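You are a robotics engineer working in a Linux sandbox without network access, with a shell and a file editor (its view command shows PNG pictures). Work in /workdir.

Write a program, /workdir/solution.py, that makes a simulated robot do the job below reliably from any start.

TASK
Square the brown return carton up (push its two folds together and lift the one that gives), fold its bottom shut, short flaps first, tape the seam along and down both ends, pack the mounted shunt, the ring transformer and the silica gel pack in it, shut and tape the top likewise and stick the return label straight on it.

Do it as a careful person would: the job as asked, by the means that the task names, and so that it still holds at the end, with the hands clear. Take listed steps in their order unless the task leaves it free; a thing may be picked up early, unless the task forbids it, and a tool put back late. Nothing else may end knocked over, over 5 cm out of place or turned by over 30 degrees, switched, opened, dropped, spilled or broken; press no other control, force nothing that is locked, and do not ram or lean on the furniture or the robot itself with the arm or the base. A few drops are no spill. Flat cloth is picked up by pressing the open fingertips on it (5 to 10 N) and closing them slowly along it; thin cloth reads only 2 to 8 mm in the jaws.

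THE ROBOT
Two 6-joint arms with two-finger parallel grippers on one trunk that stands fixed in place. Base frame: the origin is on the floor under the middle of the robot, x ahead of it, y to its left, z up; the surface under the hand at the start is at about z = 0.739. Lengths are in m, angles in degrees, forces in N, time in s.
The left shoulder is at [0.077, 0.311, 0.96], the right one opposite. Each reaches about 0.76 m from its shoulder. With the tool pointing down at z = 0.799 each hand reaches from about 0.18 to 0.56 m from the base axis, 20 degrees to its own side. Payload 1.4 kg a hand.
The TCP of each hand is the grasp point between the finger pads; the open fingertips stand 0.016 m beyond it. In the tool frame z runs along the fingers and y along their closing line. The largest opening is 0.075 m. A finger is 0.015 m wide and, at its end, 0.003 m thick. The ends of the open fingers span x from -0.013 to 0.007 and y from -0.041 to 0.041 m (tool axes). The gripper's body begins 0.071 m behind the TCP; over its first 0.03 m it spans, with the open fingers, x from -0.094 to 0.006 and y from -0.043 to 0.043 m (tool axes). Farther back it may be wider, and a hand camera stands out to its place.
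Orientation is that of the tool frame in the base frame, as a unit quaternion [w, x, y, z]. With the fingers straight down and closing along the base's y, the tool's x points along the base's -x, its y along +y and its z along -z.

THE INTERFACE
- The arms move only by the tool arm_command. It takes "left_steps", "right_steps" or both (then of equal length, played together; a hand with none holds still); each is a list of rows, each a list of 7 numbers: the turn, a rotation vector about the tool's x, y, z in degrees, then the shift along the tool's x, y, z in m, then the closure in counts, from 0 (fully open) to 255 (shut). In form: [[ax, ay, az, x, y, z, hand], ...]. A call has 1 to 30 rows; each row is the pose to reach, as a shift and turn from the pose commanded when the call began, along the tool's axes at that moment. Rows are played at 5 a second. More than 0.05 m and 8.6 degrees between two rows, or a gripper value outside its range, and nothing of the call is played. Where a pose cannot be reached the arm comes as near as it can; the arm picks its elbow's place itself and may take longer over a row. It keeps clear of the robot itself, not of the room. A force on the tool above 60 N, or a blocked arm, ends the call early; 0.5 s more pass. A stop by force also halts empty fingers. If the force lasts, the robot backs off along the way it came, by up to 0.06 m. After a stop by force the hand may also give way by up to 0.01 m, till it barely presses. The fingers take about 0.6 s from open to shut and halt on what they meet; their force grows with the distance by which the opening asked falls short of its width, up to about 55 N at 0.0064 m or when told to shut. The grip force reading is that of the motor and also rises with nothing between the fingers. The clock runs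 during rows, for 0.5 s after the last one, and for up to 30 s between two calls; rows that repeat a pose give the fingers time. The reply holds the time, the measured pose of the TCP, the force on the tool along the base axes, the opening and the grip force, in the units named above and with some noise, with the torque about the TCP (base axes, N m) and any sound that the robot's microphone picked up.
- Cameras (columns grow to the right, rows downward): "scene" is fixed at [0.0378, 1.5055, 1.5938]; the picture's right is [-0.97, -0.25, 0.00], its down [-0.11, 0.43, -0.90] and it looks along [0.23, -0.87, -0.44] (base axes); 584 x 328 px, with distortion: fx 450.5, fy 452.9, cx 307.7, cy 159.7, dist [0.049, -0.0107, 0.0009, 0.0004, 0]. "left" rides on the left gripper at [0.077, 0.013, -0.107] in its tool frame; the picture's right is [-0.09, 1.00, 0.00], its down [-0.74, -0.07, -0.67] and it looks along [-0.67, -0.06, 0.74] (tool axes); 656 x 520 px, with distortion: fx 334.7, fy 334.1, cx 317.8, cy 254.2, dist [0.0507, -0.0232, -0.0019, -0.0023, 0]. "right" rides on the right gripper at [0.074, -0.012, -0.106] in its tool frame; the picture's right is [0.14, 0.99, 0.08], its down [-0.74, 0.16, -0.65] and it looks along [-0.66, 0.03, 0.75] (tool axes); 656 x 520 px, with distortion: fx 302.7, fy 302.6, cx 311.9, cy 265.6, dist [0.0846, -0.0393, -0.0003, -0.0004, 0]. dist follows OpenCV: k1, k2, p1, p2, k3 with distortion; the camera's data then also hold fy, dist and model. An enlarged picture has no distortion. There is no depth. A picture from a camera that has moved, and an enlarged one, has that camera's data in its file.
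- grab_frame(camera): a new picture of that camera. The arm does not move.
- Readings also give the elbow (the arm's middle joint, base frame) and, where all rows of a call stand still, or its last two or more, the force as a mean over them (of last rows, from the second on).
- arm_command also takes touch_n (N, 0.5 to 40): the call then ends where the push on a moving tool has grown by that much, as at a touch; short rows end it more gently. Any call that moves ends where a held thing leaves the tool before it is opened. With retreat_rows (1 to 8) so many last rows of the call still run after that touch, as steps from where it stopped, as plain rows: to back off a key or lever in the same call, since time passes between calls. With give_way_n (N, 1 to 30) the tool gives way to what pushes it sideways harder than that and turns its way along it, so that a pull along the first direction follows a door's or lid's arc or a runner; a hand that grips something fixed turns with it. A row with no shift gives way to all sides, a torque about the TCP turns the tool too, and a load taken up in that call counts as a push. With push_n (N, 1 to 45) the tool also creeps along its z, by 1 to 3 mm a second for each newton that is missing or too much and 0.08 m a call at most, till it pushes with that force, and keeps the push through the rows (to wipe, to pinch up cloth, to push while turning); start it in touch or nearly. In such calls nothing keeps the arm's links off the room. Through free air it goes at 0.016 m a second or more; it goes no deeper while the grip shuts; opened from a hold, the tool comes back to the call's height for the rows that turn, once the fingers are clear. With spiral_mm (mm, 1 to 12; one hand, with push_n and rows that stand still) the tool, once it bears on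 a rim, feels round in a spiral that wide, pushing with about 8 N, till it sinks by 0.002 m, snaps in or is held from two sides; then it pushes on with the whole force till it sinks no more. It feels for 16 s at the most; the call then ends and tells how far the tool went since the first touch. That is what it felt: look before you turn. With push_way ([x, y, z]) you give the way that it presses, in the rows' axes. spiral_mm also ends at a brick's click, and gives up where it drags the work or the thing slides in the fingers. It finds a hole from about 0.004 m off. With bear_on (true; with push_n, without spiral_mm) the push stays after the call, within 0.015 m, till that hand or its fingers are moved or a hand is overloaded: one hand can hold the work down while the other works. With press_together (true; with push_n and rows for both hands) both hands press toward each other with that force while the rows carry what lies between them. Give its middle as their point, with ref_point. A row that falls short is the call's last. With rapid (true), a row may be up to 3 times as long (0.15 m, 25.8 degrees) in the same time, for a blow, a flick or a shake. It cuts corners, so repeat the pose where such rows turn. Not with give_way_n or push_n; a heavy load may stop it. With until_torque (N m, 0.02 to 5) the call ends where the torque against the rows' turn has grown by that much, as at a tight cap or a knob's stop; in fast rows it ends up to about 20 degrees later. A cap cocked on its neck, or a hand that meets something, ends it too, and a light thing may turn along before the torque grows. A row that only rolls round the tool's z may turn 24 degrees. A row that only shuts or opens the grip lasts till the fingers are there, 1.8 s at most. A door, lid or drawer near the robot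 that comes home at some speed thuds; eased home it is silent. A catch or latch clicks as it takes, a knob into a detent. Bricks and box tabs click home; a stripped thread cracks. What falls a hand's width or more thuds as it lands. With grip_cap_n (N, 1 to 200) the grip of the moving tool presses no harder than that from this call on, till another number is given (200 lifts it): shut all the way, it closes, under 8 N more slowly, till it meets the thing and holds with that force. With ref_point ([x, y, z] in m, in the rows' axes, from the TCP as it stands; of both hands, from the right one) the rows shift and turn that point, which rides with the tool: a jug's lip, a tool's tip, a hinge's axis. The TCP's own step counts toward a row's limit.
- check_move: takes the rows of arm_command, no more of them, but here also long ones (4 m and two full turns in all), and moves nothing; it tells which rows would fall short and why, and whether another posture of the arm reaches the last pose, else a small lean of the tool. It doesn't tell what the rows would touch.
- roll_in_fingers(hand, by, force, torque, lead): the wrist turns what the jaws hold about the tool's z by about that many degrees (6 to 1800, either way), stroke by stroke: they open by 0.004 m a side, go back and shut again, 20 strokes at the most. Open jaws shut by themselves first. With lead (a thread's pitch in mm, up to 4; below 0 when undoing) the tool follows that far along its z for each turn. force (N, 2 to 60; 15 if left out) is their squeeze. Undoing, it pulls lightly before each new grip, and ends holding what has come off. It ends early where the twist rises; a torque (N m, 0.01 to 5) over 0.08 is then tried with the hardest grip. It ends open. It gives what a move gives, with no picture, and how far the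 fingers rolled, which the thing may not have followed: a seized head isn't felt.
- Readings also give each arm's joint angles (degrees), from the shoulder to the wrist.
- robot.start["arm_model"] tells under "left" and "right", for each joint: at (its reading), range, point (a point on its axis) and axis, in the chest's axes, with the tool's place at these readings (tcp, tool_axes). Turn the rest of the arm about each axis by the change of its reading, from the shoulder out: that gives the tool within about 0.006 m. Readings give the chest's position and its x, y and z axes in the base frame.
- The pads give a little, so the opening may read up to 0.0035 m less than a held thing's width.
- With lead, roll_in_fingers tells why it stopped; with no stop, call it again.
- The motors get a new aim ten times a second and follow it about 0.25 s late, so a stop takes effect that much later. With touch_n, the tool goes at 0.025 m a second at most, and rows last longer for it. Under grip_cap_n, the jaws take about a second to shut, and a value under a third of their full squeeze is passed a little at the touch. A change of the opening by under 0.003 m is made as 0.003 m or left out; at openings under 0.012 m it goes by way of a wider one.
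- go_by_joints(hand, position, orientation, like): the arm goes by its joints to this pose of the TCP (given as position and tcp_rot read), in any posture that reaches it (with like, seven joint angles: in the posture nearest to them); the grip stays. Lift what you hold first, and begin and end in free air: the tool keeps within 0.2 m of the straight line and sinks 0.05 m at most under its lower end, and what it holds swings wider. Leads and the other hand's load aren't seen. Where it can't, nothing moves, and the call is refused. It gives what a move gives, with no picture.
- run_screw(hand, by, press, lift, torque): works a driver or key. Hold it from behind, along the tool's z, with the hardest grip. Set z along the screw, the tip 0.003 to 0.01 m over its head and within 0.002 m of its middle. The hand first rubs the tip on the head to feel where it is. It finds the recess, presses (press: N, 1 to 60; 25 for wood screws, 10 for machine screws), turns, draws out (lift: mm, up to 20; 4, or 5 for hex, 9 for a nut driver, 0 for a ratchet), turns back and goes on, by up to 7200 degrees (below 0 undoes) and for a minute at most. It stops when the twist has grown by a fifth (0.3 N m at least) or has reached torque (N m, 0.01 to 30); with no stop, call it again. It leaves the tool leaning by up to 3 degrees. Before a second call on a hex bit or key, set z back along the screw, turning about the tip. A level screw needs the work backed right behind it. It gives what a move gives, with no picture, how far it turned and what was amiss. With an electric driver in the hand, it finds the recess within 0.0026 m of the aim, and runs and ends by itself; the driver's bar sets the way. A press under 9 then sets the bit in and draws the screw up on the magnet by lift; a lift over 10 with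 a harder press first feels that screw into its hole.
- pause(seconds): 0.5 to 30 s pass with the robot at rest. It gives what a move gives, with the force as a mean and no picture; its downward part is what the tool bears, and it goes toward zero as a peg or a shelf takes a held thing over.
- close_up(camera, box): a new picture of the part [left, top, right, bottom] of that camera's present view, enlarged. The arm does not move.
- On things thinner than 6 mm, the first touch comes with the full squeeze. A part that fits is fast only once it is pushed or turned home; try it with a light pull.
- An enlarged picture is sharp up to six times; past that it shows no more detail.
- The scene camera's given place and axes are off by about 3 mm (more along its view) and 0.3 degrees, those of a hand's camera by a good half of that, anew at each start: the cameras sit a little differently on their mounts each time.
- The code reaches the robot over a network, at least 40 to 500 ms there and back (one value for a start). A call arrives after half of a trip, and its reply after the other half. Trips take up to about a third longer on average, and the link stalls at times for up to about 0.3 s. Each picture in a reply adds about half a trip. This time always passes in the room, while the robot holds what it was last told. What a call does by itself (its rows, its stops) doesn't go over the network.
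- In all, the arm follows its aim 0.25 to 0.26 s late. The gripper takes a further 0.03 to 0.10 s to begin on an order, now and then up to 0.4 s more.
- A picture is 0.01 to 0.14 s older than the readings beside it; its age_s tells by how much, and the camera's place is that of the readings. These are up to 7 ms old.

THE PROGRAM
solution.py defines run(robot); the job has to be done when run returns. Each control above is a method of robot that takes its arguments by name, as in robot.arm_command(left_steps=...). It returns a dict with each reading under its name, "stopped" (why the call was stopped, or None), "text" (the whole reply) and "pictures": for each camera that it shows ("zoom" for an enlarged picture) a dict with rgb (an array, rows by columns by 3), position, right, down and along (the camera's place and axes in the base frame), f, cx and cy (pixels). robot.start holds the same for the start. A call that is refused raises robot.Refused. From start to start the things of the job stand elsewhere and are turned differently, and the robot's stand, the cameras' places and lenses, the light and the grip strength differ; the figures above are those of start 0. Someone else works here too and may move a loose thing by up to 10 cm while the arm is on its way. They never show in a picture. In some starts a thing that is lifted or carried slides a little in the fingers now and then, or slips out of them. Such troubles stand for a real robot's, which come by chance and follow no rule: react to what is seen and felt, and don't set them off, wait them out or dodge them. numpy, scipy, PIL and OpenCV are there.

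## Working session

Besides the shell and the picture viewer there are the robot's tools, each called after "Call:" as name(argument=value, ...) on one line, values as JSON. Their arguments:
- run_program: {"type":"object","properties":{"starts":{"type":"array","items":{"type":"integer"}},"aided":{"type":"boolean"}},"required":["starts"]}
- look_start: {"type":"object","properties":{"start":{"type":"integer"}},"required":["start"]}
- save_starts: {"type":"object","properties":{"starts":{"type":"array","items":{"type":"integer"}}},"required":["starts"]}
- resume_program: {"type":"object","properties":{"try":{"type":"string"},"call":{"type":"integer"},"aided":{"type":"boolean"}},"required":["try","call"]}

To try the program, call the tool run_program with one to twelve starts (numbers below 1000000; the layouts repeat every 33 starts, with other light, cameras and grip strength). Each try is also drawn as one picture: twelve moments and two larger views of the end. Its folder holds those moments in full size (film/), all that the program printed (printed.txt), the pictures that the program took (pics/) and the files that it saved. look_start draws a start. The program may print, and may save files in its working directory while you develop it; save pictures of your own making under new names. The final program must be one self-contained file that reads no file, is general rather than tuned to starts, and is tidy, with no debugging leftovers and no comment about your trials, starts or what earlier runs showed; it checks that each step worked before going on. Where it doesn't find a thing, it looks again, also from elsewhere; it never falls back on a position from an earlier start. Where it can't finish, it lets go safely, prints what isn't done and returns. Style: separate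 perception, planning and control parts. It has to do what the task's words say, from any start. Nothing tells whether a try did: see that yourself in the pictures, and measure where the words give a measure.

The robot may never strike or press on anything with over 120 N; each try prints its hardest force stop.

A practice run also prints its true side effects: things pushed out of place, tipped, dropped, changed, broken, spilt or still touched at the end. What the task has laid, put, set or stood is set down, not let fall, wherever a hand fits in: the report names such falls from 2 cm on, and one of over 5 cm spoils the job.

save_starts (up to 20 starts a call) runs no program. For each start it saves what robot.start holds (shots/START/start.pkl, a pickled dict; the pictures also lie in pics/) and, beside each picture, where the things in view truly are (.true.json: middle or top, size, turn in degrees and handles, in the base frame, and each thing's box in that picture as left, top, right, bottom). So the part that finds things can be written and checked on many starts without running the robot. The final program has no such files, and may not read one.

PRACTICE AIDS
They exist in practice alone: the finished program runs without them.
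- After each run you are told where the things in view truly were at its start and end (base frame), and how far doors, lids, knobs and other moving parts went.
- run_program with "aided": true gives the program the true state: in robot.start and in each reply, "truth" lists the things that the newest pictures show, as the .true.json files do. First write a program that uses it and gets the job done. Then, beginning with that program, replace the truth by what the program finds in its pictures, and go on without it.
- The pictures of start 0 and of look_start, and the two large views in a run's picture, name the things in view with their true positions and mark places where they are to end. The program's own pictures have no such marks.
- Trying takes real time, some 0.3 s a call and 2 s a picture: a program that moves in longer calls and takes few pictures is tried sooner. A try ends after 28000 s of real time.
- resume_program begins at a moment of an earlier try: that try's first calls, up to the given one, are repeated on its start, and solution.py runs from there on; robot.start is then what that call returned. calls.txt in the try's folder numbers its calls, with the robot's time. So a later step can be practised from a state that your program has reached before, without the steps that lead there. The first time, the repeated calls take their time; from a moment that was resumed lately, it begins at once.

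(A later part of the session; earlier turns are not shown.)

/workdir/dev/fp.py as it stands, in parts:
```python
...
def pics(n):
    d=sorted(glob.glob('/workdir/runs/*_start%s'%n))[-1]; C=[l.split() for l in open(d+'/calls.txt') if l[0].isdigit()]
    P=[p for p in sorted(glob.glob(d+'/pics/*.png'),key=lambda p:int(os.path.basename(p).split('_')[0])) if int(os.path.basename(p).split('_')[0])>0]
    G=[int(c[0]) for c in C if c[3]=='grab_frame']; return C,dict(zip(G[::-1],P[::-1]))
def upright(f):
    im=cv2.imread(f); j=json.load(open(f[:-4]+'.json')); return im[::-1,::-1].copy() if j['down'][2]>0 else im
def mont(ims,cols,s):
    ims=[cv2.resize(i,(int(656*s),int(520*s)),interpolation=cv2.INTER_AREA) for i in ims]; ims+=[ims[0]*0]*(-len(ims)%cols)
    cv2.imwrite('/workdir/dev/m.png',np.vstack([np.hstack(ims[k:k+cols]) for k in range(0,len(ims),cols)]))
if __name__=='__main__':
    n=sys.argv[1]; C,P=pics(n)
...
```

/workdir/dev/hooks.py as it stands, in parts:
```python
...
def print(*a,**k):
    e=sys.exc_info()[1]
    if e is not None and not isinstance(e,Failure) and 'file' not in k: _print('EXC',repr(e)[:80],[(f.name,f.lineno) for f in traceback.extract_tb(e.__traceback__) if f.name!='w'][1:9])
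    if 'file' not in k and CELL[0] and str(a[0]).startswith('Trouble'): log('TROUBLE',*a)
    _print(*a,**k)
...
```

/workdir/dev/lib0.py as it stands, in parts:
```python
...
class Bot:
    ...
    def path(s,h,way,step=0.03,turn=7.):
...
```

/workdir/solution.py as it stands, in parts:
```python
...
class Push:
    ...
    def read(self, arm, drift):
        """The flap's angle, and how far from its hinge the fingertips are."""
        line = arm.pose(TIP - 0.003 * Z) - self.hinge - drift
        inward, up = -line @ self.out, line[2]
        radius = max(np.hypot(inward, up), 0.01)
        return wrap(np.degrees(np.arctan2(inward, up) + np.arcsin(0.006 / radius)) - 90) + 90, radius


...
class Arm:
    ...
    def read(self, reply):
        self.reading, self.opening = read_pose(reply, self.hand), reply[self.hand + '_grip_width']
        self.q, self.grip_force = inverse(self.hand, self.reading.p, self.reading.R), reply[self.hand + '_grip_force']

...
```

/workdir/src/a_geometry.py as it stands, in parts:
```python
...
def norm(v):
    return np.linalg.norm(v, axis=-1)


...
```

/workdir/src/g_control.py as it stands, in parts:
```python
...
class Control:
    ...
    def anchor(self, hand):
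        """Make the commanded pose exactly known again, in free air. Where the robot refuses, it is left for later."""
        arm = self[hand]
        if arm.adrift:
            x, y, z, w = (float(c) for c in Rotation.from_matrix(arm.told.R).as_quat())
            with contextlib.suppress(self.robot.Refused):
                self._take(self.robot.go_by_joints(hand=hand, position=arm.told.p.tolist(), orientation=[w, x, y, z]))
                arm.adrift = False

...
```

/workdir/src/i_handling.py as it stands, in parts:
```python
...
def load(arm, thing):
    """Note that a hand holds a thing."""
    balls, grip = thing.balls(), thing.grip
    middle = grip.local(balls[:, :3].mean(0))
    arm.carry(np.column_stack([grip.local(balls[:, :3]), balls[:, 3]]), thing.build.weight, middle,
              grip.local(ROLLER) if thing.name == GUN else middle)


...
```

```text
truly, at the start (base frame, m): brown return carton middle [0.384, 0.079, 0.745], turned -81.0 degrees; mounted shunt middle [0.636, 0.345, 0.759], turned -130.0 degrees; brown return carton inside top [0.335, 0.071, 0.822], turned -81.0 degrees; ring transformer middle [0.263, 0.411, 0.762], turned 2.0 degrees; silica gel pack middle [0.333, 0.31, 0.757], turned 47.0 degrees; return label middle [0.468, -0.492, 0.819], turned -81.0 degrees; brown return carton left wall middle [0.379, 0.113, 0.752], turned to 2.0 degrees (shut 90.0, open 0.0); brown return carton left bottom flap middle [0.29, 0.1, 0.752], turned to 0.0 degrees (shut 90.0, open 0.0); label feeder middle [0.493, -0.488, 0.781], turned -81.0 degrees; brown return carton front bottom flap middle [0.291, 0.065, 0.745], turned to 0.0 degrees (shut 90.0, open 0.0); brown return carton left top flap middle [0.467, 0.127, 0.752], turned to 0.0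 degrees (shut 90.0, open 0.0); red tape gun middle [0.469, -0.251, 0.773], turned 23.0 degrees; brown return carton front top flap middle [0.477, 0.093, 0.745], turned to 0.0 degrees (shut 90.0, open 0.0); brown return carton right bottom flap middle [0.323, -0.118, 0.748], turned to -0.0 degrees (shut 90.0, open 0.0); brown return carton back bottom flap middle [0.314, -0.084, 0.755], turned to 0.0 degrees (shut 90.0, open 0.0); brown return carton right wall middle [0.412, -0.105, 0.748], turned to 2.0 degrees (shut 90.0, open 0.0)
truly, at the end (base frame, m): brown return carton middle [0.416, -0.034, 0.801], turned 146.0 degrees; return label middle [0.443, -0.001, 0.859], turned 56.0 degrees; label feeder middle [0.494, -0.489, 0.781], turned -81.0 degrees; red tape gun middle [0.467, -0.248, 0.773], turned 23.0 degrees; brown return carton right top flap middle [0.395, 0.074, 0.85], turned to 94.9 degrees (shut 90.0, open 0.0); brown return carton right wall middle [0.363, 0.094, 0.801], turned to 87.5 degrees (shut 90.0, open 0.0); brown return carton back top flap middle [0.475, 0.066, 0.856], turned to 90.4 degrees (shut 90.0, open 0.0); brown return carton back wall middle [0.496, 0.098, 0.801], turned to 92.5 degrees (shut 90.0, open 0.0); brown return carton front top flap middle [0.438, -0.002, 0.857], turned to 90.3 degrees (shut 90.0, open 0.0)
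truly, parts that move: brown return carton left wall turns from 90 (shut) to 0 (open) degrees: 2 at the start, 2 to 135 on the way, 87.5 at the end; brown return carton left bottom flap turns from 90 (shut) to 0 (open) degrees: 0 at the start, 0 to 158.9 on the way, 89.7 at the end; brown return carton front bottom flap turns from 90 (shut) to 0 (open) degrees: 0 at the start, -2.8 to 90.4 on the way, 90 at the end; brown return carton left top flap turns from 90 (shut) to 0 (open) degrees: 0 at the start, -3.4 to 154.4 on the way, 93.5 at the end; brown return carton front top flap turns from 90 (shut) to 0 (open) degrees: 0 at the start, -7.7 to 90.4 on the way, 90.3 at the end; brown return carton right bottom flap turns from 90 (shut) to 0 (open) degrees: -0 at the start, -0.4 to 154.4 on the way, 89.7 at the end; brown return carton back bottom flap turns from 90 (shut) to 0 (open) degrees: 0 at the start, -4.2 to 90.4 on the way, 90 at the end; brown return carton right wall turns from 90 (shut) to 0 (open) degrees: 2 at the start, 2 to 135 on the way, 87.5 at the end
The carton is packed, taped and labelled.

start 350: the program ran to its end; ended at 1970 s after 916 calls; force stops 0; side effects: none; picture: runs/103_start350/film.png
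truly, at the start (base frame, m): brown return carton middle [0.414, 0.092, 0.748], turned -3.0 degrees; mounted shunt middle [0.296, 0.326, 0.76], turned 106.0 degrees; brown return carton inside top [0.411, 0.042, 0.824], turned -3.0 degrees; ring transformer middle [0.443, 0.34, 0.765], turned 140.0 degrees; silica gel pack middle [0.393, 0.477, 0.759], turned -63.0 degrees; return label middle [0.677, -0.363, 0.821], turned -66.0 degrees; brown return carton left top flap middle [0.384, 0.184, 0.754], turned to 0.0 degrees (shut 90.0, open 0.0); brown return carton front top flap middle [0.419, 0.186, 0.748], turned to 0.0 degrees (shut 90.0, open 0.0); brown return carton left bottom flap middle [0.374, 0.004, 0.754], turned to 0.0 degrees (shut 90.0, open 0.0); brown return carton left wall middle [0.379, 0.094, 0.754], turned to 2.0 degrees (shut 90.0, open 0.0); brown return carton front bottom flap middle [0.408, -0.002, 0.748], turned to 0.0 degrees (shut 90.0, open 0.0); brown return carton back top flap middle [0.569, 0.177, 0.757], turned to 0.0 degrees (shut 90.0, open 0.0); brown return carton back wall middle [0.563, 0.083, 0.757], turned to 178.0 degrees (shut 90.0, open 0.0); brown return carton right top flap middle [0.604, 0.171, 0.75], turned to -0.0 degrees (shut 90.0, open 0.0); brown return carton back bottom flap middle [0.558, -0.01, 0.757], turned to 0.0 degrees (shut 90.0, open 0.0); red tape gun middle [0.539, -0.182, 0.775], turned 9.0 degrees
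truly, at the end (base frame, m): brown return carton middle [0.438, -0.019, 0.803], turned 154.0 degrees; return label middle [0.477, 0.075, 0.861], turned 64.0 degrees; brown return carton right top flap middle [0.402, 0.085, 0.851], turned to 96.8 degrees (shut 90.0, open 0.0); brown return carton right wall middle [0.367, 0.1, 0.803], turned to 87.5 degrees (shut 90.0, open 0.0); brown return carton back top flap middle [0.482, 0.088, 0.859], turned to 90.4 degrees (shut 90.0, open 0.0); brown return carton back wall middle [0.498, 0.123, 0.803], turned to 92.5 degrees (shut 90.0, open 0.0); red tape gun middle [0.539, -0.185, 0.775], turned 8.0 degrees; brown return carton front top flap middle [0.454, 0.016, 0.859], turned to 90.3 degrees (shut 90.0, open 0.0)
truly, parts that move: brown return carton left top flap turns from 90 (shut) to 0 (open) degrees: 0 at the start, -3.2 to 153.1 on the way, 92.5 at the end; brown return carton front top flap turns from 90 (shut) to 0 (open) degrees: 0 at the start, -6.9 to 90.4 on the way, 90.3 at the end; brown return carton left bottom flap turns from 90 (shut) to 0 (open) degrees: 0 at the start, -0.2 to 161.1 on the way, 89.7 at the end; brown return carton left wall turns from 90 (shut) to 0 (open) degrees: 2 at the start, 2 to 135 on the way, 87.5 at the end; brown return carton front bottom flap turns from 90 (shut) to 0 (open) degrees: 0 at the start, -2.9 to 90.4 on the way, 90 at the end; brown return carton back top flap turns from 90 (shut) to 0 (open) degrees: 0 at the start, -6.2 to 90.5 on the way, 90.4 at the end; brown return carton back wall turns from 90 (shut) to 0 (open) degrees: 178 at the start, 45 to 178 on the way, 92.5 at the end; brown return carton right top flap turns from 90 (shut) to 0 (open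) degrees: -0 at the start, -0 to 163.5 on the way, 96.8 at the end
The carton is packed, taped and labelled.

start 351: the program ran to its end; ended at 1873 s after 868 calls; force stops 0; side effects: none; picture: runs/103_start351/film.png
truly, at the start (base frame, m): brown return carton middle [0.49, 0.09, 0.751], turned -118.0 degrees; mounted shunt middle [0.477, 0.356, 0.764], turned 151.0 degrees; brown return carton inside top [0.446, 0.113, 0.827], turned -118.0 degrees; ring transformer middle [0.376, 0.284, 0.766], turned 3.0 degrees; silica gel pack middle [0.693, 0.295, 0.763], turned 164.0 degrees; return label middle [0.369, -0.491, 0.824], turned -72.0 degrees; brown return carton right bottom flap middle [0.325, -0.032, 0.753], turned to -0.0 degrees (shut 90.0, open 0.0); brown return carton left bottom flap middle [0.427, 0.163, 0.757], turned to 0.0 degrees (shut 90.0, open 0.0); brown return carton back bottom flap middle [0.337, 0.001, 0.76], turned to 0.0 degrees (shut 90.0, open 0.0); brown return carton front bottom flap middle [0.407, 0.134, 0.751], turned to 0.0 degrees (shut 90.0, open 0.0); brown return carton back wall middle [0.42, -0.043, 0.76], turned to 178.0 degrees (shut 90.0, open 0.0); brown return carton left wall middle [0.506, 0.121, 0.757], turned to 2.0 degrees (shut 90.0, open 0.0); brown return carton back top flap middle [0.504, -0.086, 0.76], turned to 0.0 degrees (shut 90.0, open 0.0); red tape gun middle [0.422, -0.303, 0.778], turned 8.0 degrees; brown return carton left top flap middle [0.586, 0.079, 0.757], turned to 0.0 degrees (shut 90.0, open 0.0); brown return carton front top flap middle [0.573, 0.047, 0.751], turned to 0.0 degrees (shut 90.0, open 0.0)
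truly, at the end (base frame, m): brown return carton middle [0.487, 0.026, 0.806], turned -27.0 degrees; return label middle [0.45, -0.069, 0.864], turned 60.0 degrees; label feeder middle [0.394, -0.483, 0.786], turned -72.0 degrees; red tape gun middle [0.42, -0.304, 0.778], turned 7.0 degrees; brown return carton back wall middle [0.423, -0.113, 0.806], turned to 92.4 degrees (shut 90.0, open 0.0); brown return carton back top flap middle [0.44, -0.079, 0.862], turned to 90.3 degrees (shut 90.0, open 0.0); brown return carton left top flap middle [0.39, -0.009, 0.858], turned to 90.1 degrees (shut 90.0, open 0.0); brown return carton right top flap middle [0.52, -0.078, 0.855], turned to 94.9 degrees (shut 90.0, open 0.0); brown return carton back bottom flap middle [0.44, -0.079, 0.751], turned to 90.0 degrees (shut 90.0, open 0.0); brown return carton left wall middle [0.355, 0.007, 0.806], turned to 87.6 degrees (shut 90.0, open 0.0); brown return carton front top flap middle [0.47, -0.008, 0.862], turned to 90.3 degrees (shut 90.0, open 0.0)
truly, parts that move: brown return carton right bottom flap turns from 90 (shut) to 0 (open) degrees: -0 at the start, -0.3 to 153.1 on the way, 89.7 at the end; brown return carton left bottom flap turns from 90 (shut) to 0 (open) degrees: 0 at the start, 0 to 153.2 on the way, 89.7 at the end; brown return carton back bottom flap turns from 90 (shut) to 0 (open) degrees: 0 at the start, -6.3 to 90.3 on the way, 90 at the end; brown return carton front bottom flap turns from 90 (shut) to 0 (open) degrees: 0 at the start, -2.7 to 90.3 on the way, 90 at the end; brown return carton back wall turns from 90 (shut) to 0 (open) degrees: 178 at the start, 45 to 178 on the way, 92.4 at the end; brown return carton left wall turns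 from 90 (shut) to 0 (open) degrees: 2 at the start, 2 to 135 on the way, 87.6 at the end; brown return carton back top flap turns from 90 (shut) to 0 (open) degrees: 0 at the start, -7.5 to 90.5 on the way, 90.3 at the end; brown return carton left top flap turns from 90 (shut) to 0 (open) degrees: 0 at the start, -7.2 to 143.6 on the way, 90.1 at the end
The carton is packed, taped and labelled.
```

```bash
cd /workdir; cat > dev/vin.py <<'EOF'
import sys; sys.path.insert(0,'/workdir/dev')
from fp import *
S=[339,340]+list(range(342,352))
def after_silica(n):
    C,P=pics(str(n)); G=sorted(P)
    i=max(k for k in range(1,len(G)) if G[k]-G[k-1]>45 and sum(c[3]=='pause' for c in C[G[k-1]:G[k]])<3 and G[k]<len(C)-150)
    return P,G[i:i+8]
if __name__=='__main__':
    ims=[]
    for n in S:
        P,g=after_silica(n); print(n,g)
        ims.append(cv2.putText(upright(P[g[3]]),'%s:%s'%(n,g[3]),(5,30),0,1,(0,255,255),2))
    mont(ims,4,0.62)
EOF
python3 dev/vin.py
```

```text
339 [736, 743, 745, 748, 751, 756, 767, 769]
340 [649, 656, 658, 660, 663, 668, 679, 681]
342 [730, 737, 739, 741, 744, 749, 760, 762]
343 [786, 793, 795, 798, 801, 806, 817, 819]
344 [613, 620, 622, 624, 626, 628, 631, 636]
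345 [760, 767, 769, 771, 774, 780, 791, 793]
346 [763, 770, 772, 774, 778, 783, 794, 796]
347 [642, 649, 651, 653, 656, 661, 672, 674]
348 [567, 574, 576, 579, 582, 587, 598, 600]
349 [617, 624, 626, 629, 632, 637, 648, 650]
350 [573, 580, 582, 584, 587, 592, 603, 605]
351 [559, 566, 568, 570, 573, 579, 590, 592]
```

View /workdir/dev/m.png

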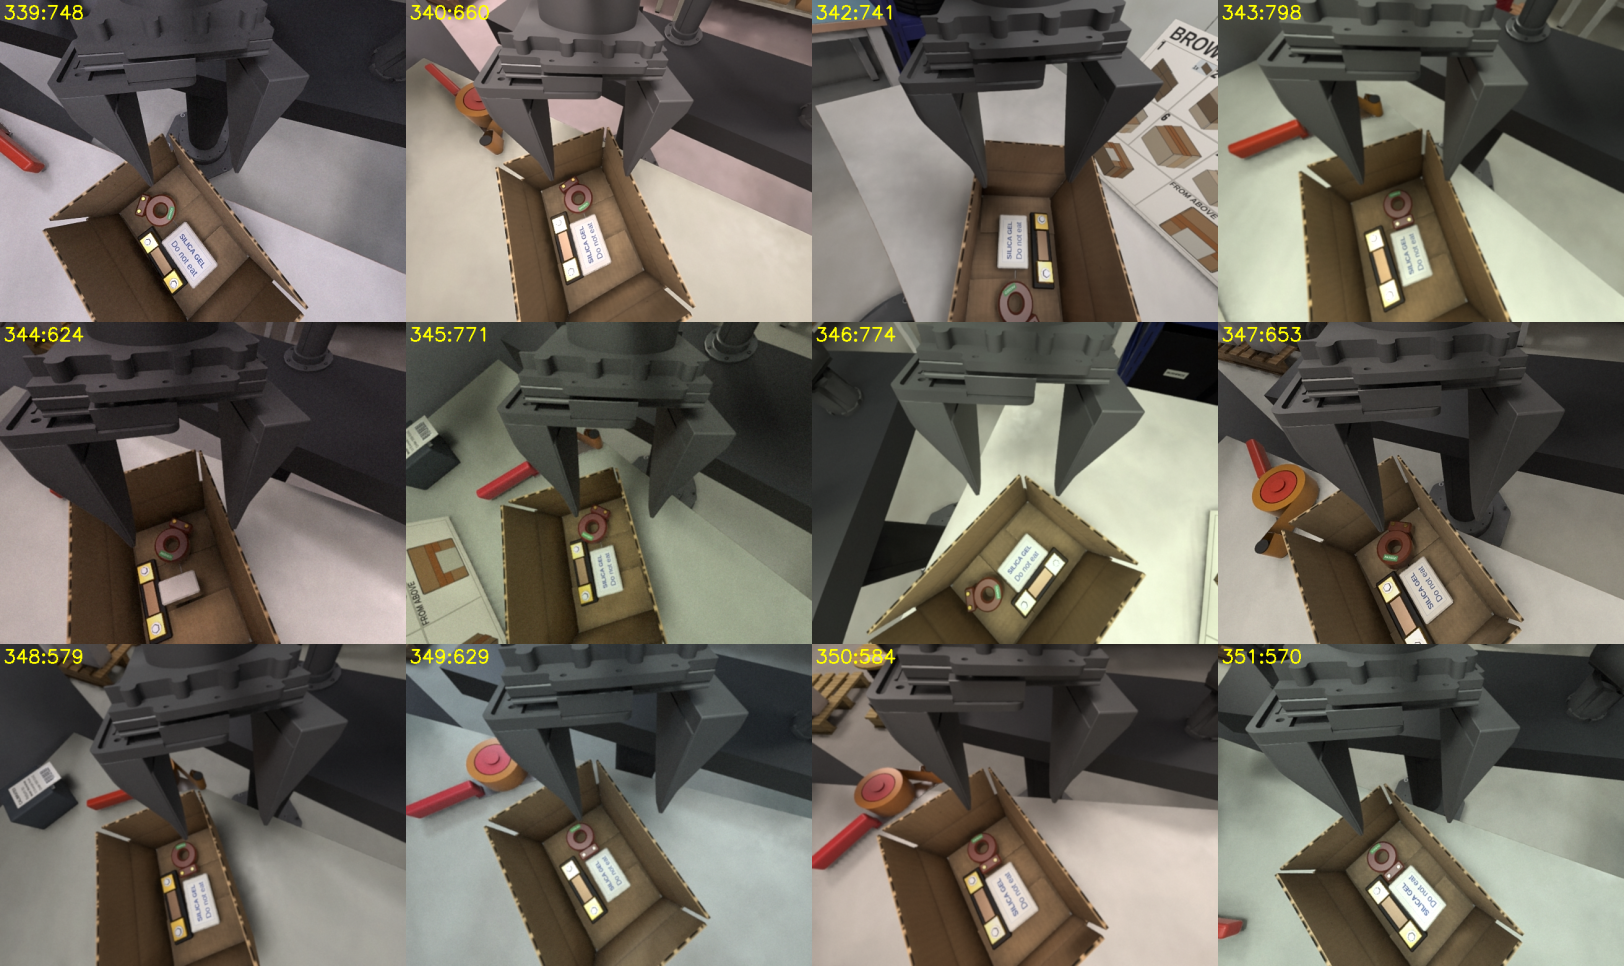

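```bash
cd /workdir && cat > dev/vend.py <<'EOF'
import sys; sys.path.insert(0,'/workdir/dev')
from fp import *
S=[339,340]+list(range(342,352))
END={339:(.425,-.106,.803,152),340:(.5,.031,.796,-28),342:(.49,.123,.79,-26),343:(.44,-.055,.79,150),344:(.413,-.071,.794,152),345:(.474,.028,.79,-28),346:(.423,-.109,.796,151),347:(.403,-.117,.805,150),348:(.43,-.099,.79,150),349:(.416,-.034,.801,146),350:(.438,-.019,.803,154),351:(.487,.026,.806,-27)}
def crop(f,c,size=200):
    j=json.load(open(f[:-4]+'.json')); im=cv2.imread(f); p=np.array(j['position']); d=c-p; dist=np.linalg.norm(d); z=d/dist
    x=np.cross(z,[0,0,1]); x/=np.linalg.norm(x); y=np.cross(z,x); u,v=np.meshgrid(*[np.linspace(-.19,.19,size)/dist]*2)
    r=z+u[...,None]*x+v[...,None]*y; a=np.maximum(r@np.array(j['along']),1e-3)
    return cv2.remap(im,np.float32(r@np.array(j['right'])/a*j['f']+j['cx']),np.float32(r@np.array(j['down'])/a*j['f']+j['cy']),cv2.INTER_LINEAR),z,z@np.array(j['along'])
rows=[]
for n in S:
    C,P=pics(str(n)); x,y,z,t=END[n]; t=np.radians(t); ax=np.array([np.cos(t),np.sin(t),0]); c=np.array([x,y,z+.02])+.075*np.array([np.sin(t),-np.cos(t),0])
    G=sorted(P); gaps=[k for k in range(1,len(G)) if G[k]-G[k-1]>22]; G=G[gaps[-1]:]
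    V=[(g,*crop(P[g],c,260)) for g in G]; V=[v for v in V if v[3]>.85]
    a=max(V,key=lambda v:v[2]@ax); b=min(V,key=lambda v:v[2]@ax); top=max(V[-4:],key=lambda v:-v[2][2])
    rows.append(np.hstack([cv2.putText(v[1].copy(),'%d:%d'%(n,v[0]),(3,16),0,.5,(0,255,255),1) for v in (a,b,top)]))
cv2.imwrite('/workdir/dev/m.png',np.vstack([np.hstack(rows[k:k+2]) for k in range(0,12,2)]))
EOF
python3 dev/vend.py
```

```text
(no output)
```

View /workdir/dev/m.png

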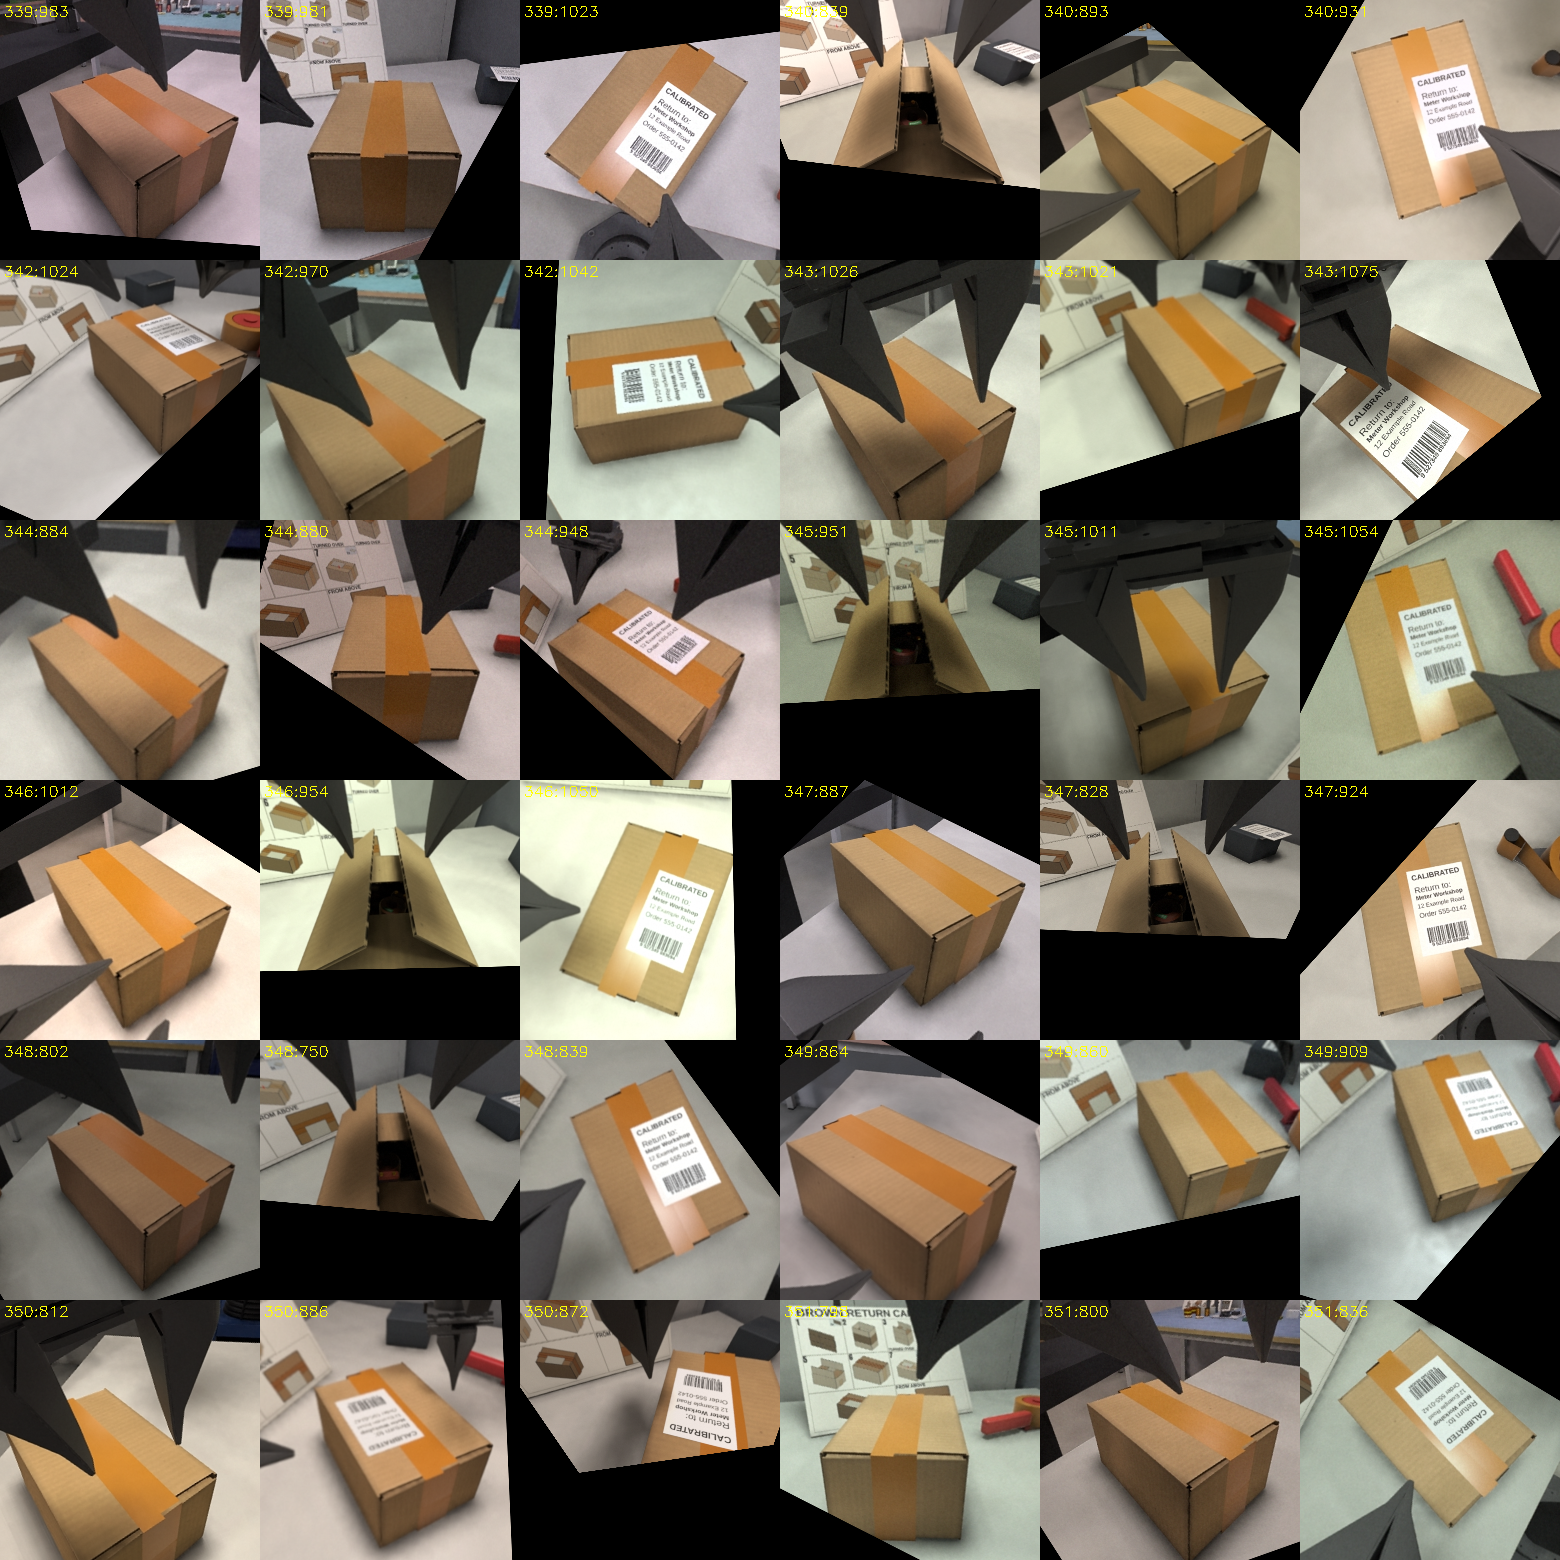

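```bash
cd /workdir && cat > dev/vbot.py <<'EOF'
import sys; sys.path.insert(0,'/workdir/dev')
from fp import *
S=[339,340]+list(range(342,352))
def mid(f,t): 
    im=upright(f); return cv2.putText(cv2.resize(im[:,68:588],(260,260),interpolation=cv2.INTER_AREA),t,(3,16),0,.5,(0,255,255),1)
rows=[]
for n in S:
    C,P=pics(str(n)); G=sorted(P)
    gaps=[(k,G[k]-G[k-1],sum(c[3]=='pause' for c in C[G[k-1]:G[k]])) for k in range(1,len(G))]
    # taping: a stretch of pictures far apart without pauses, ending in the checks
    T=[k for k in range(3,len(G)-5) if G[k]-G[k-3]>38 and G[k+3]-G[k]<9 and max(np.diff(G[k-3:k+1]))<35 and G[k]-G[k-1]>4 and not any(c[3]=='pause' for c in C[G[k-3]:G[k]]) and G[k]>250]
    print(n,[G[k] for k in T]); k=T[0]
    d=sorted(glob.glob('/workdir/runs/103_start%d/film/*.png'%n))[-1]; im=cv2.imread(d); h=cv2.cvtColor(im,cv2.COLOR_BGR2HSV)
    m=cv2.blur(np.float32((h[...,0]>8)&(h[...,0]<25)&(h[...,1]>95)),(61,61)); y,x=np.unravel_index(m.argmax(),m.shape)
    e=cv2.resize(cv2.getRectSubPix(im,(170,170),(float(x),float(y))),(260,260),interpolation=cv2.INTER_CUBIC)
    rows.append(np.hstack([mid(P[G[k]],'%d:%d'%(n,G[k])),mid(P[G[k+1]],str(G[k+1])),cv2.putText(e,'end',(3,16),0,.5,(0,255,255),1)]))
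cv2.imwrite('/workdir/dev/m.png',np.vstack([np.hstack(rows[k:k+2]) for k in range(0,12,2)]))
EOF
python3 dev/vbot.py; cmp solution.py runs/103_start351/solution.py && echo "solution.py is the one that ran"; grep -n "#" solution.py | grep -v "=====" | head; grep -n -i "start [0-9]\|run [0-9]\|trial\|debug\|open(" solution.py | head
```

```text
339 [386, 977]
340 []
solution.py is the one that ranTraceback (most recent call last):
  File "/workdir/dev/vbot.py", line 12, in <module>
    print(n,[G[k] for k in T]); k=T[0]
                                  ~^^^
IndexError: list index out of range
```

View /workdir/dev/m.png

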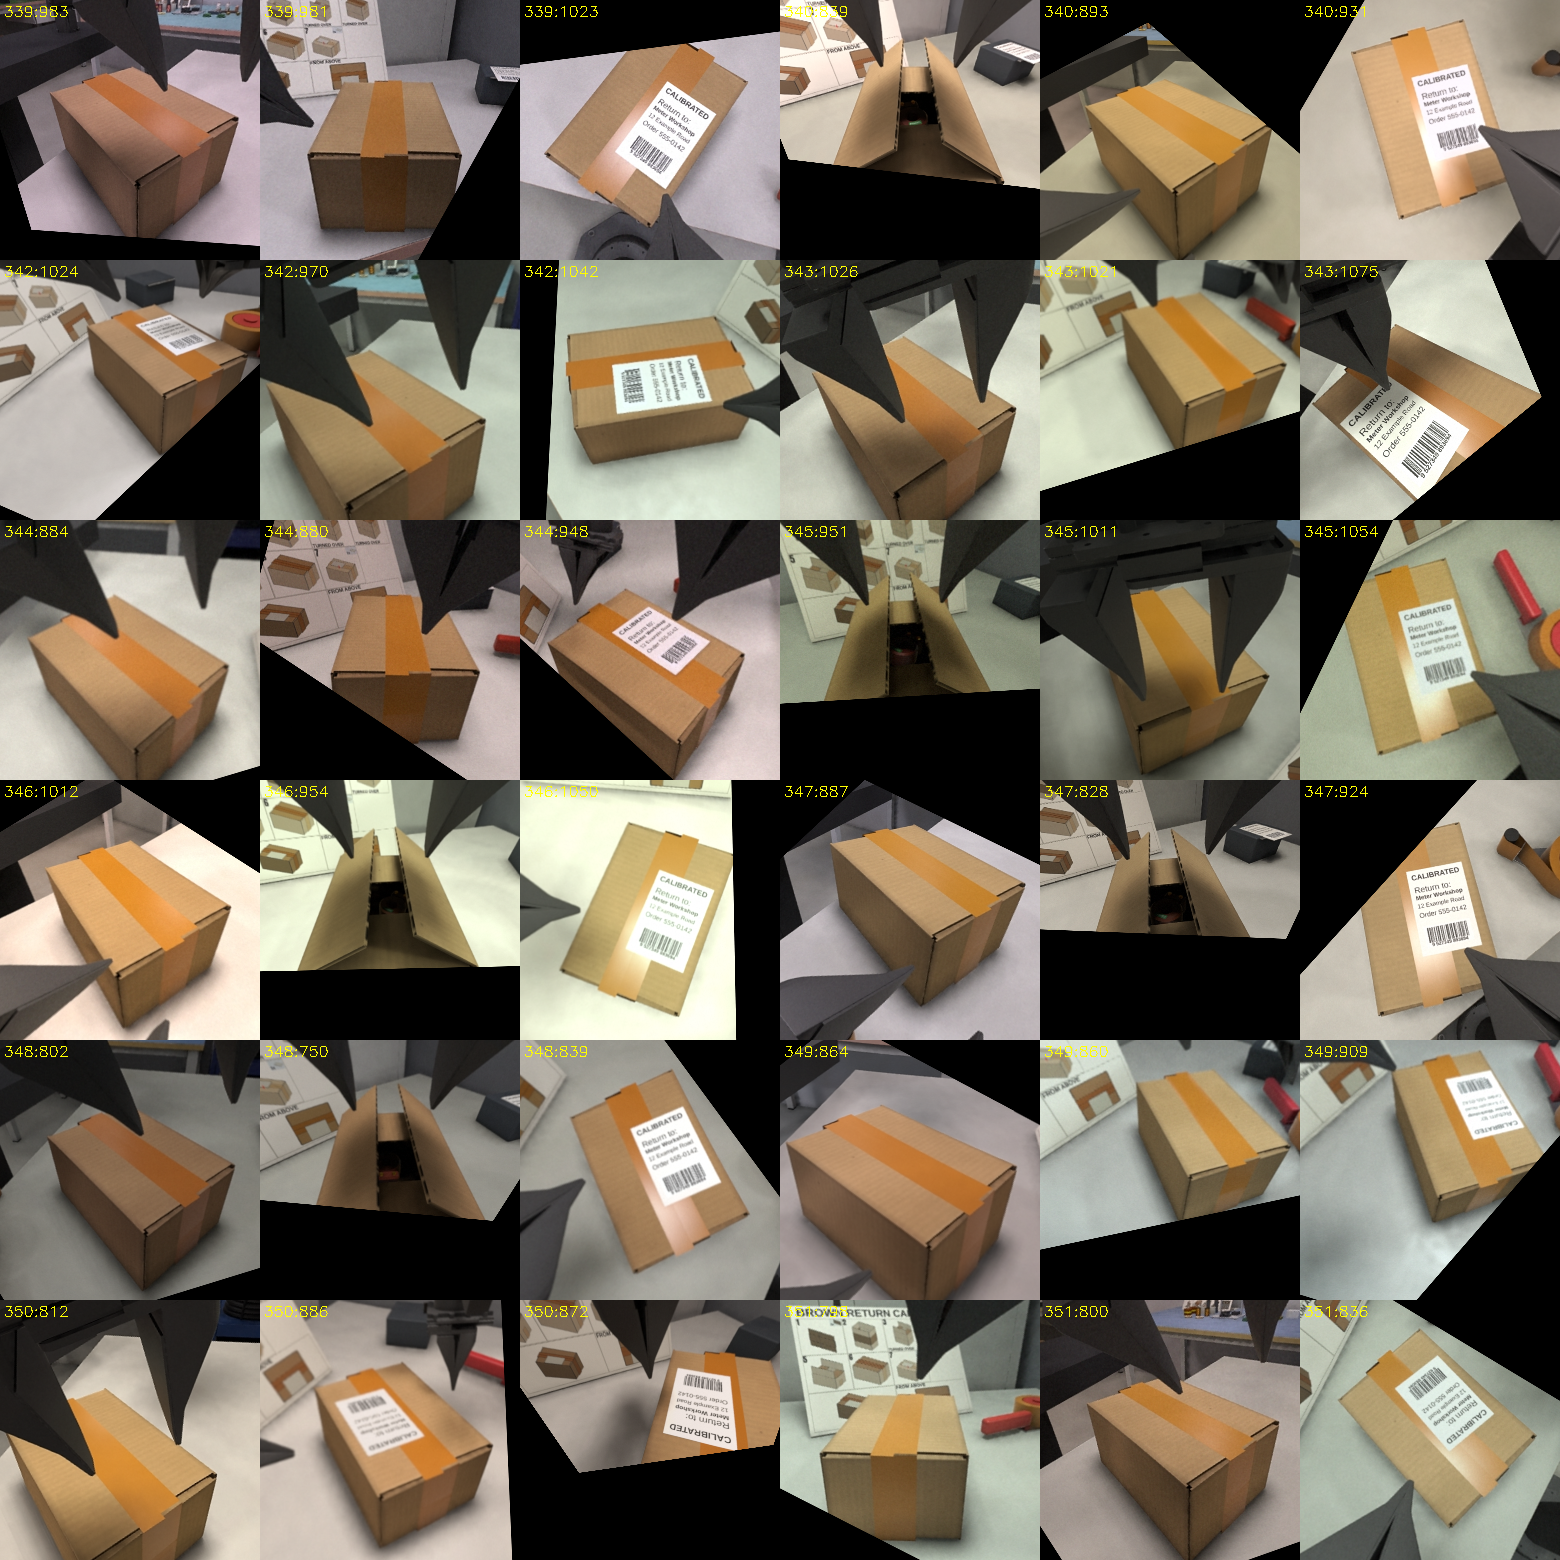

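```bash
cd /workdir && sed -i 's/^    T=\[k for.*/    T=[k for k in range(4,len(G)-5) if G[k]-G[k-4]>38 and G[k+3]-G[k]<13 and G[k]-G[k-1]>6 and not any(c[3]=="pause" for c in C[G[k-3]:G[k]]) and G[k]>250]/' dev/vbot.py && rm dev/m.png && python3 dev/vbot.py
```

```text
339 [386, 736, 743, 977]
340 [369, 649, 656, 889]
342 [381, 730, 737, 966]
343 [381, 786, 793, 1021]
344 [405, 613, 620, 876]
345 [392, 760, 767, 1005]
346 [502, 763, 770, 1008]
347 [391, 642, 649, 883]
348 [352, 567, 574, 798]
349 [381, 617, 624, 860]
350 [388, 573, 580, 808]
351 [338, 559, 566, 794]
```

View /workdir/dev/m.png

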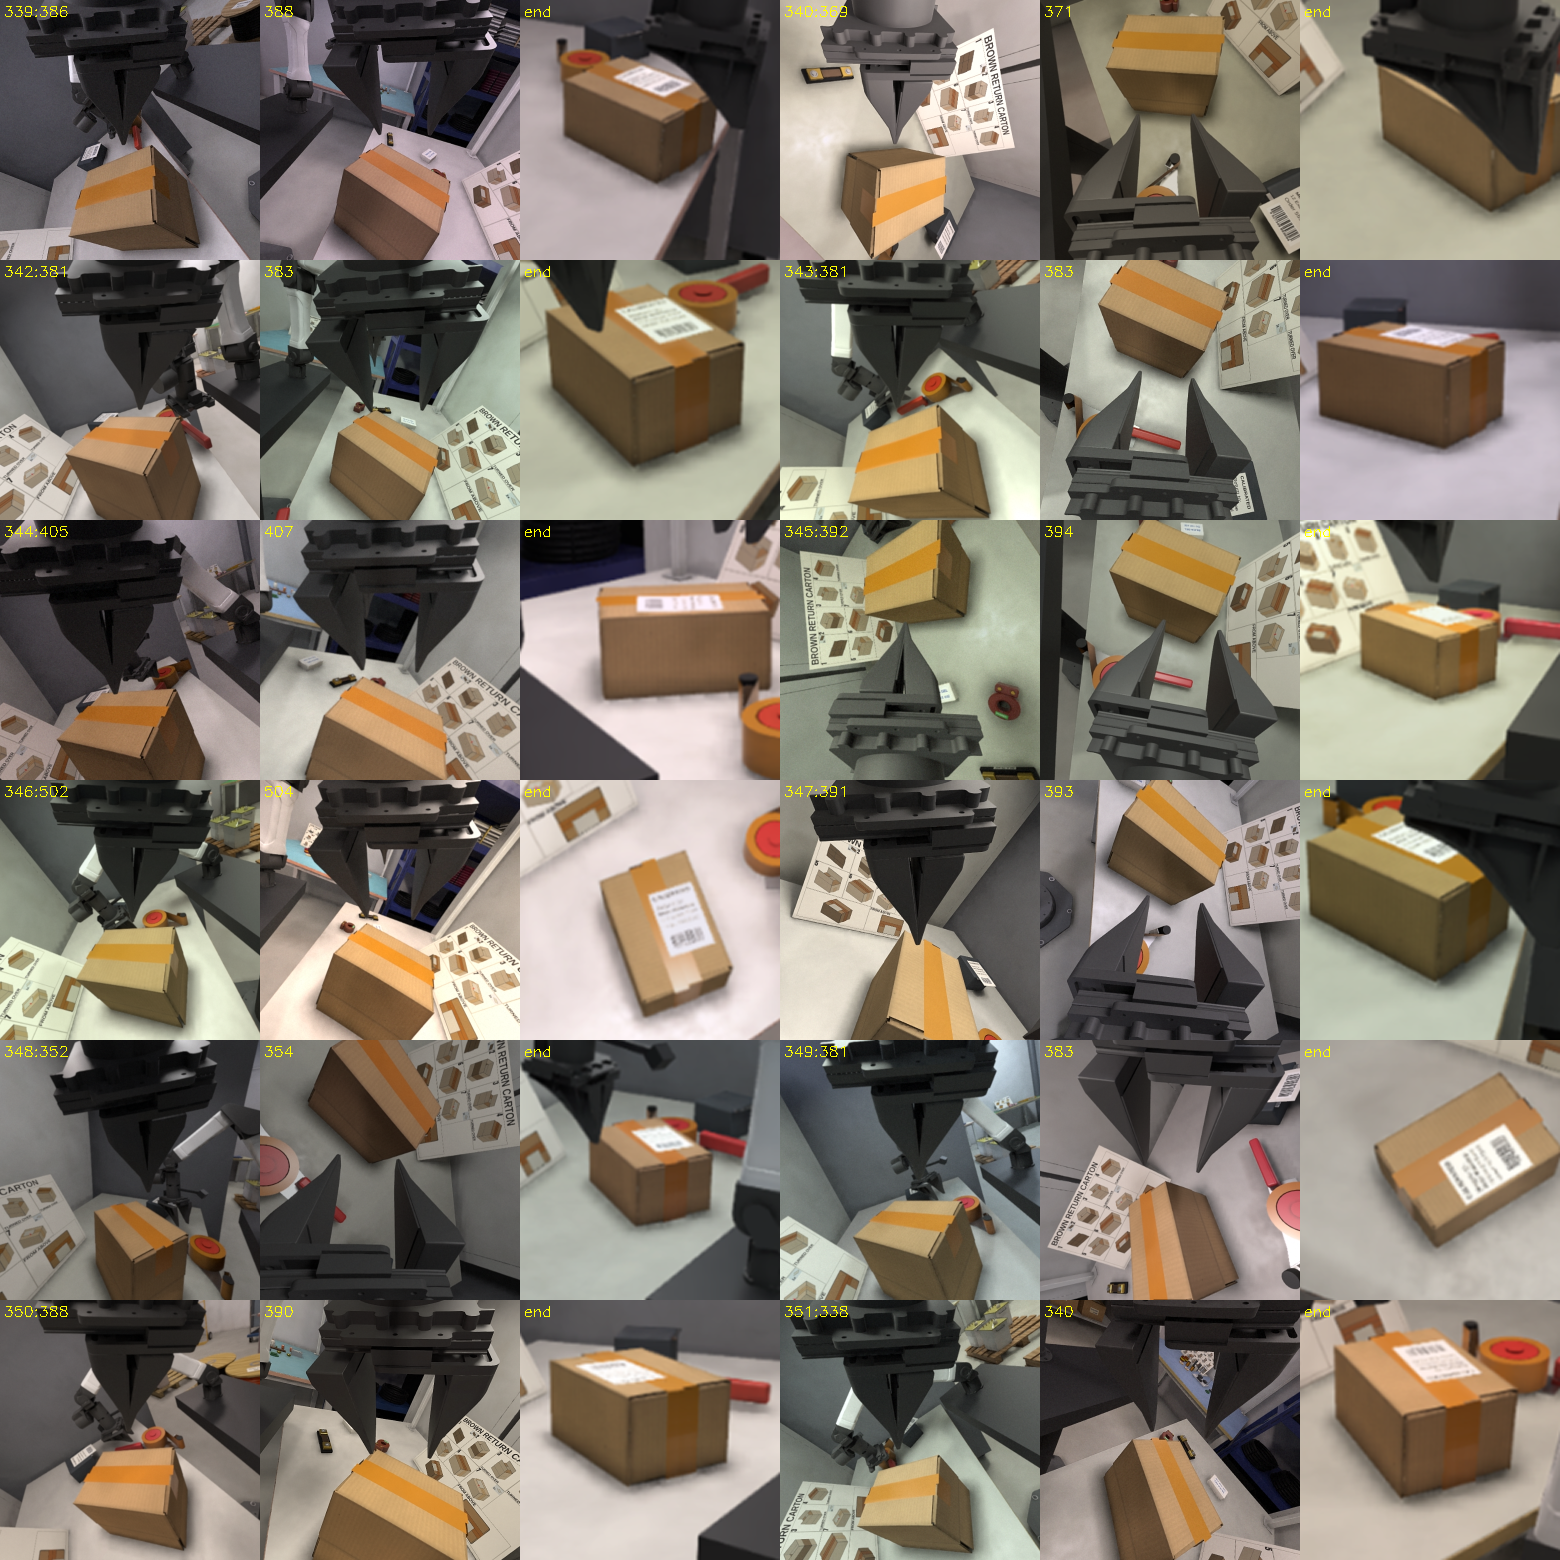

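```bash
cd /workdir && cmp solution.py bak/final103.py && echo identical && wc -l solution.py && python -c "import ast;ast.parse(open('solution.py').read());print('parses')" && grep -nE "open\(|pickle|np\.load|imread|imwrite|truth" solution.py | head; ls -dt */ | head -10
```

```text
identical
3247 solution.py
parses
dev/
runs/
bak/
__pycache__/
src/
shots/
old/
pics/
start0/
```

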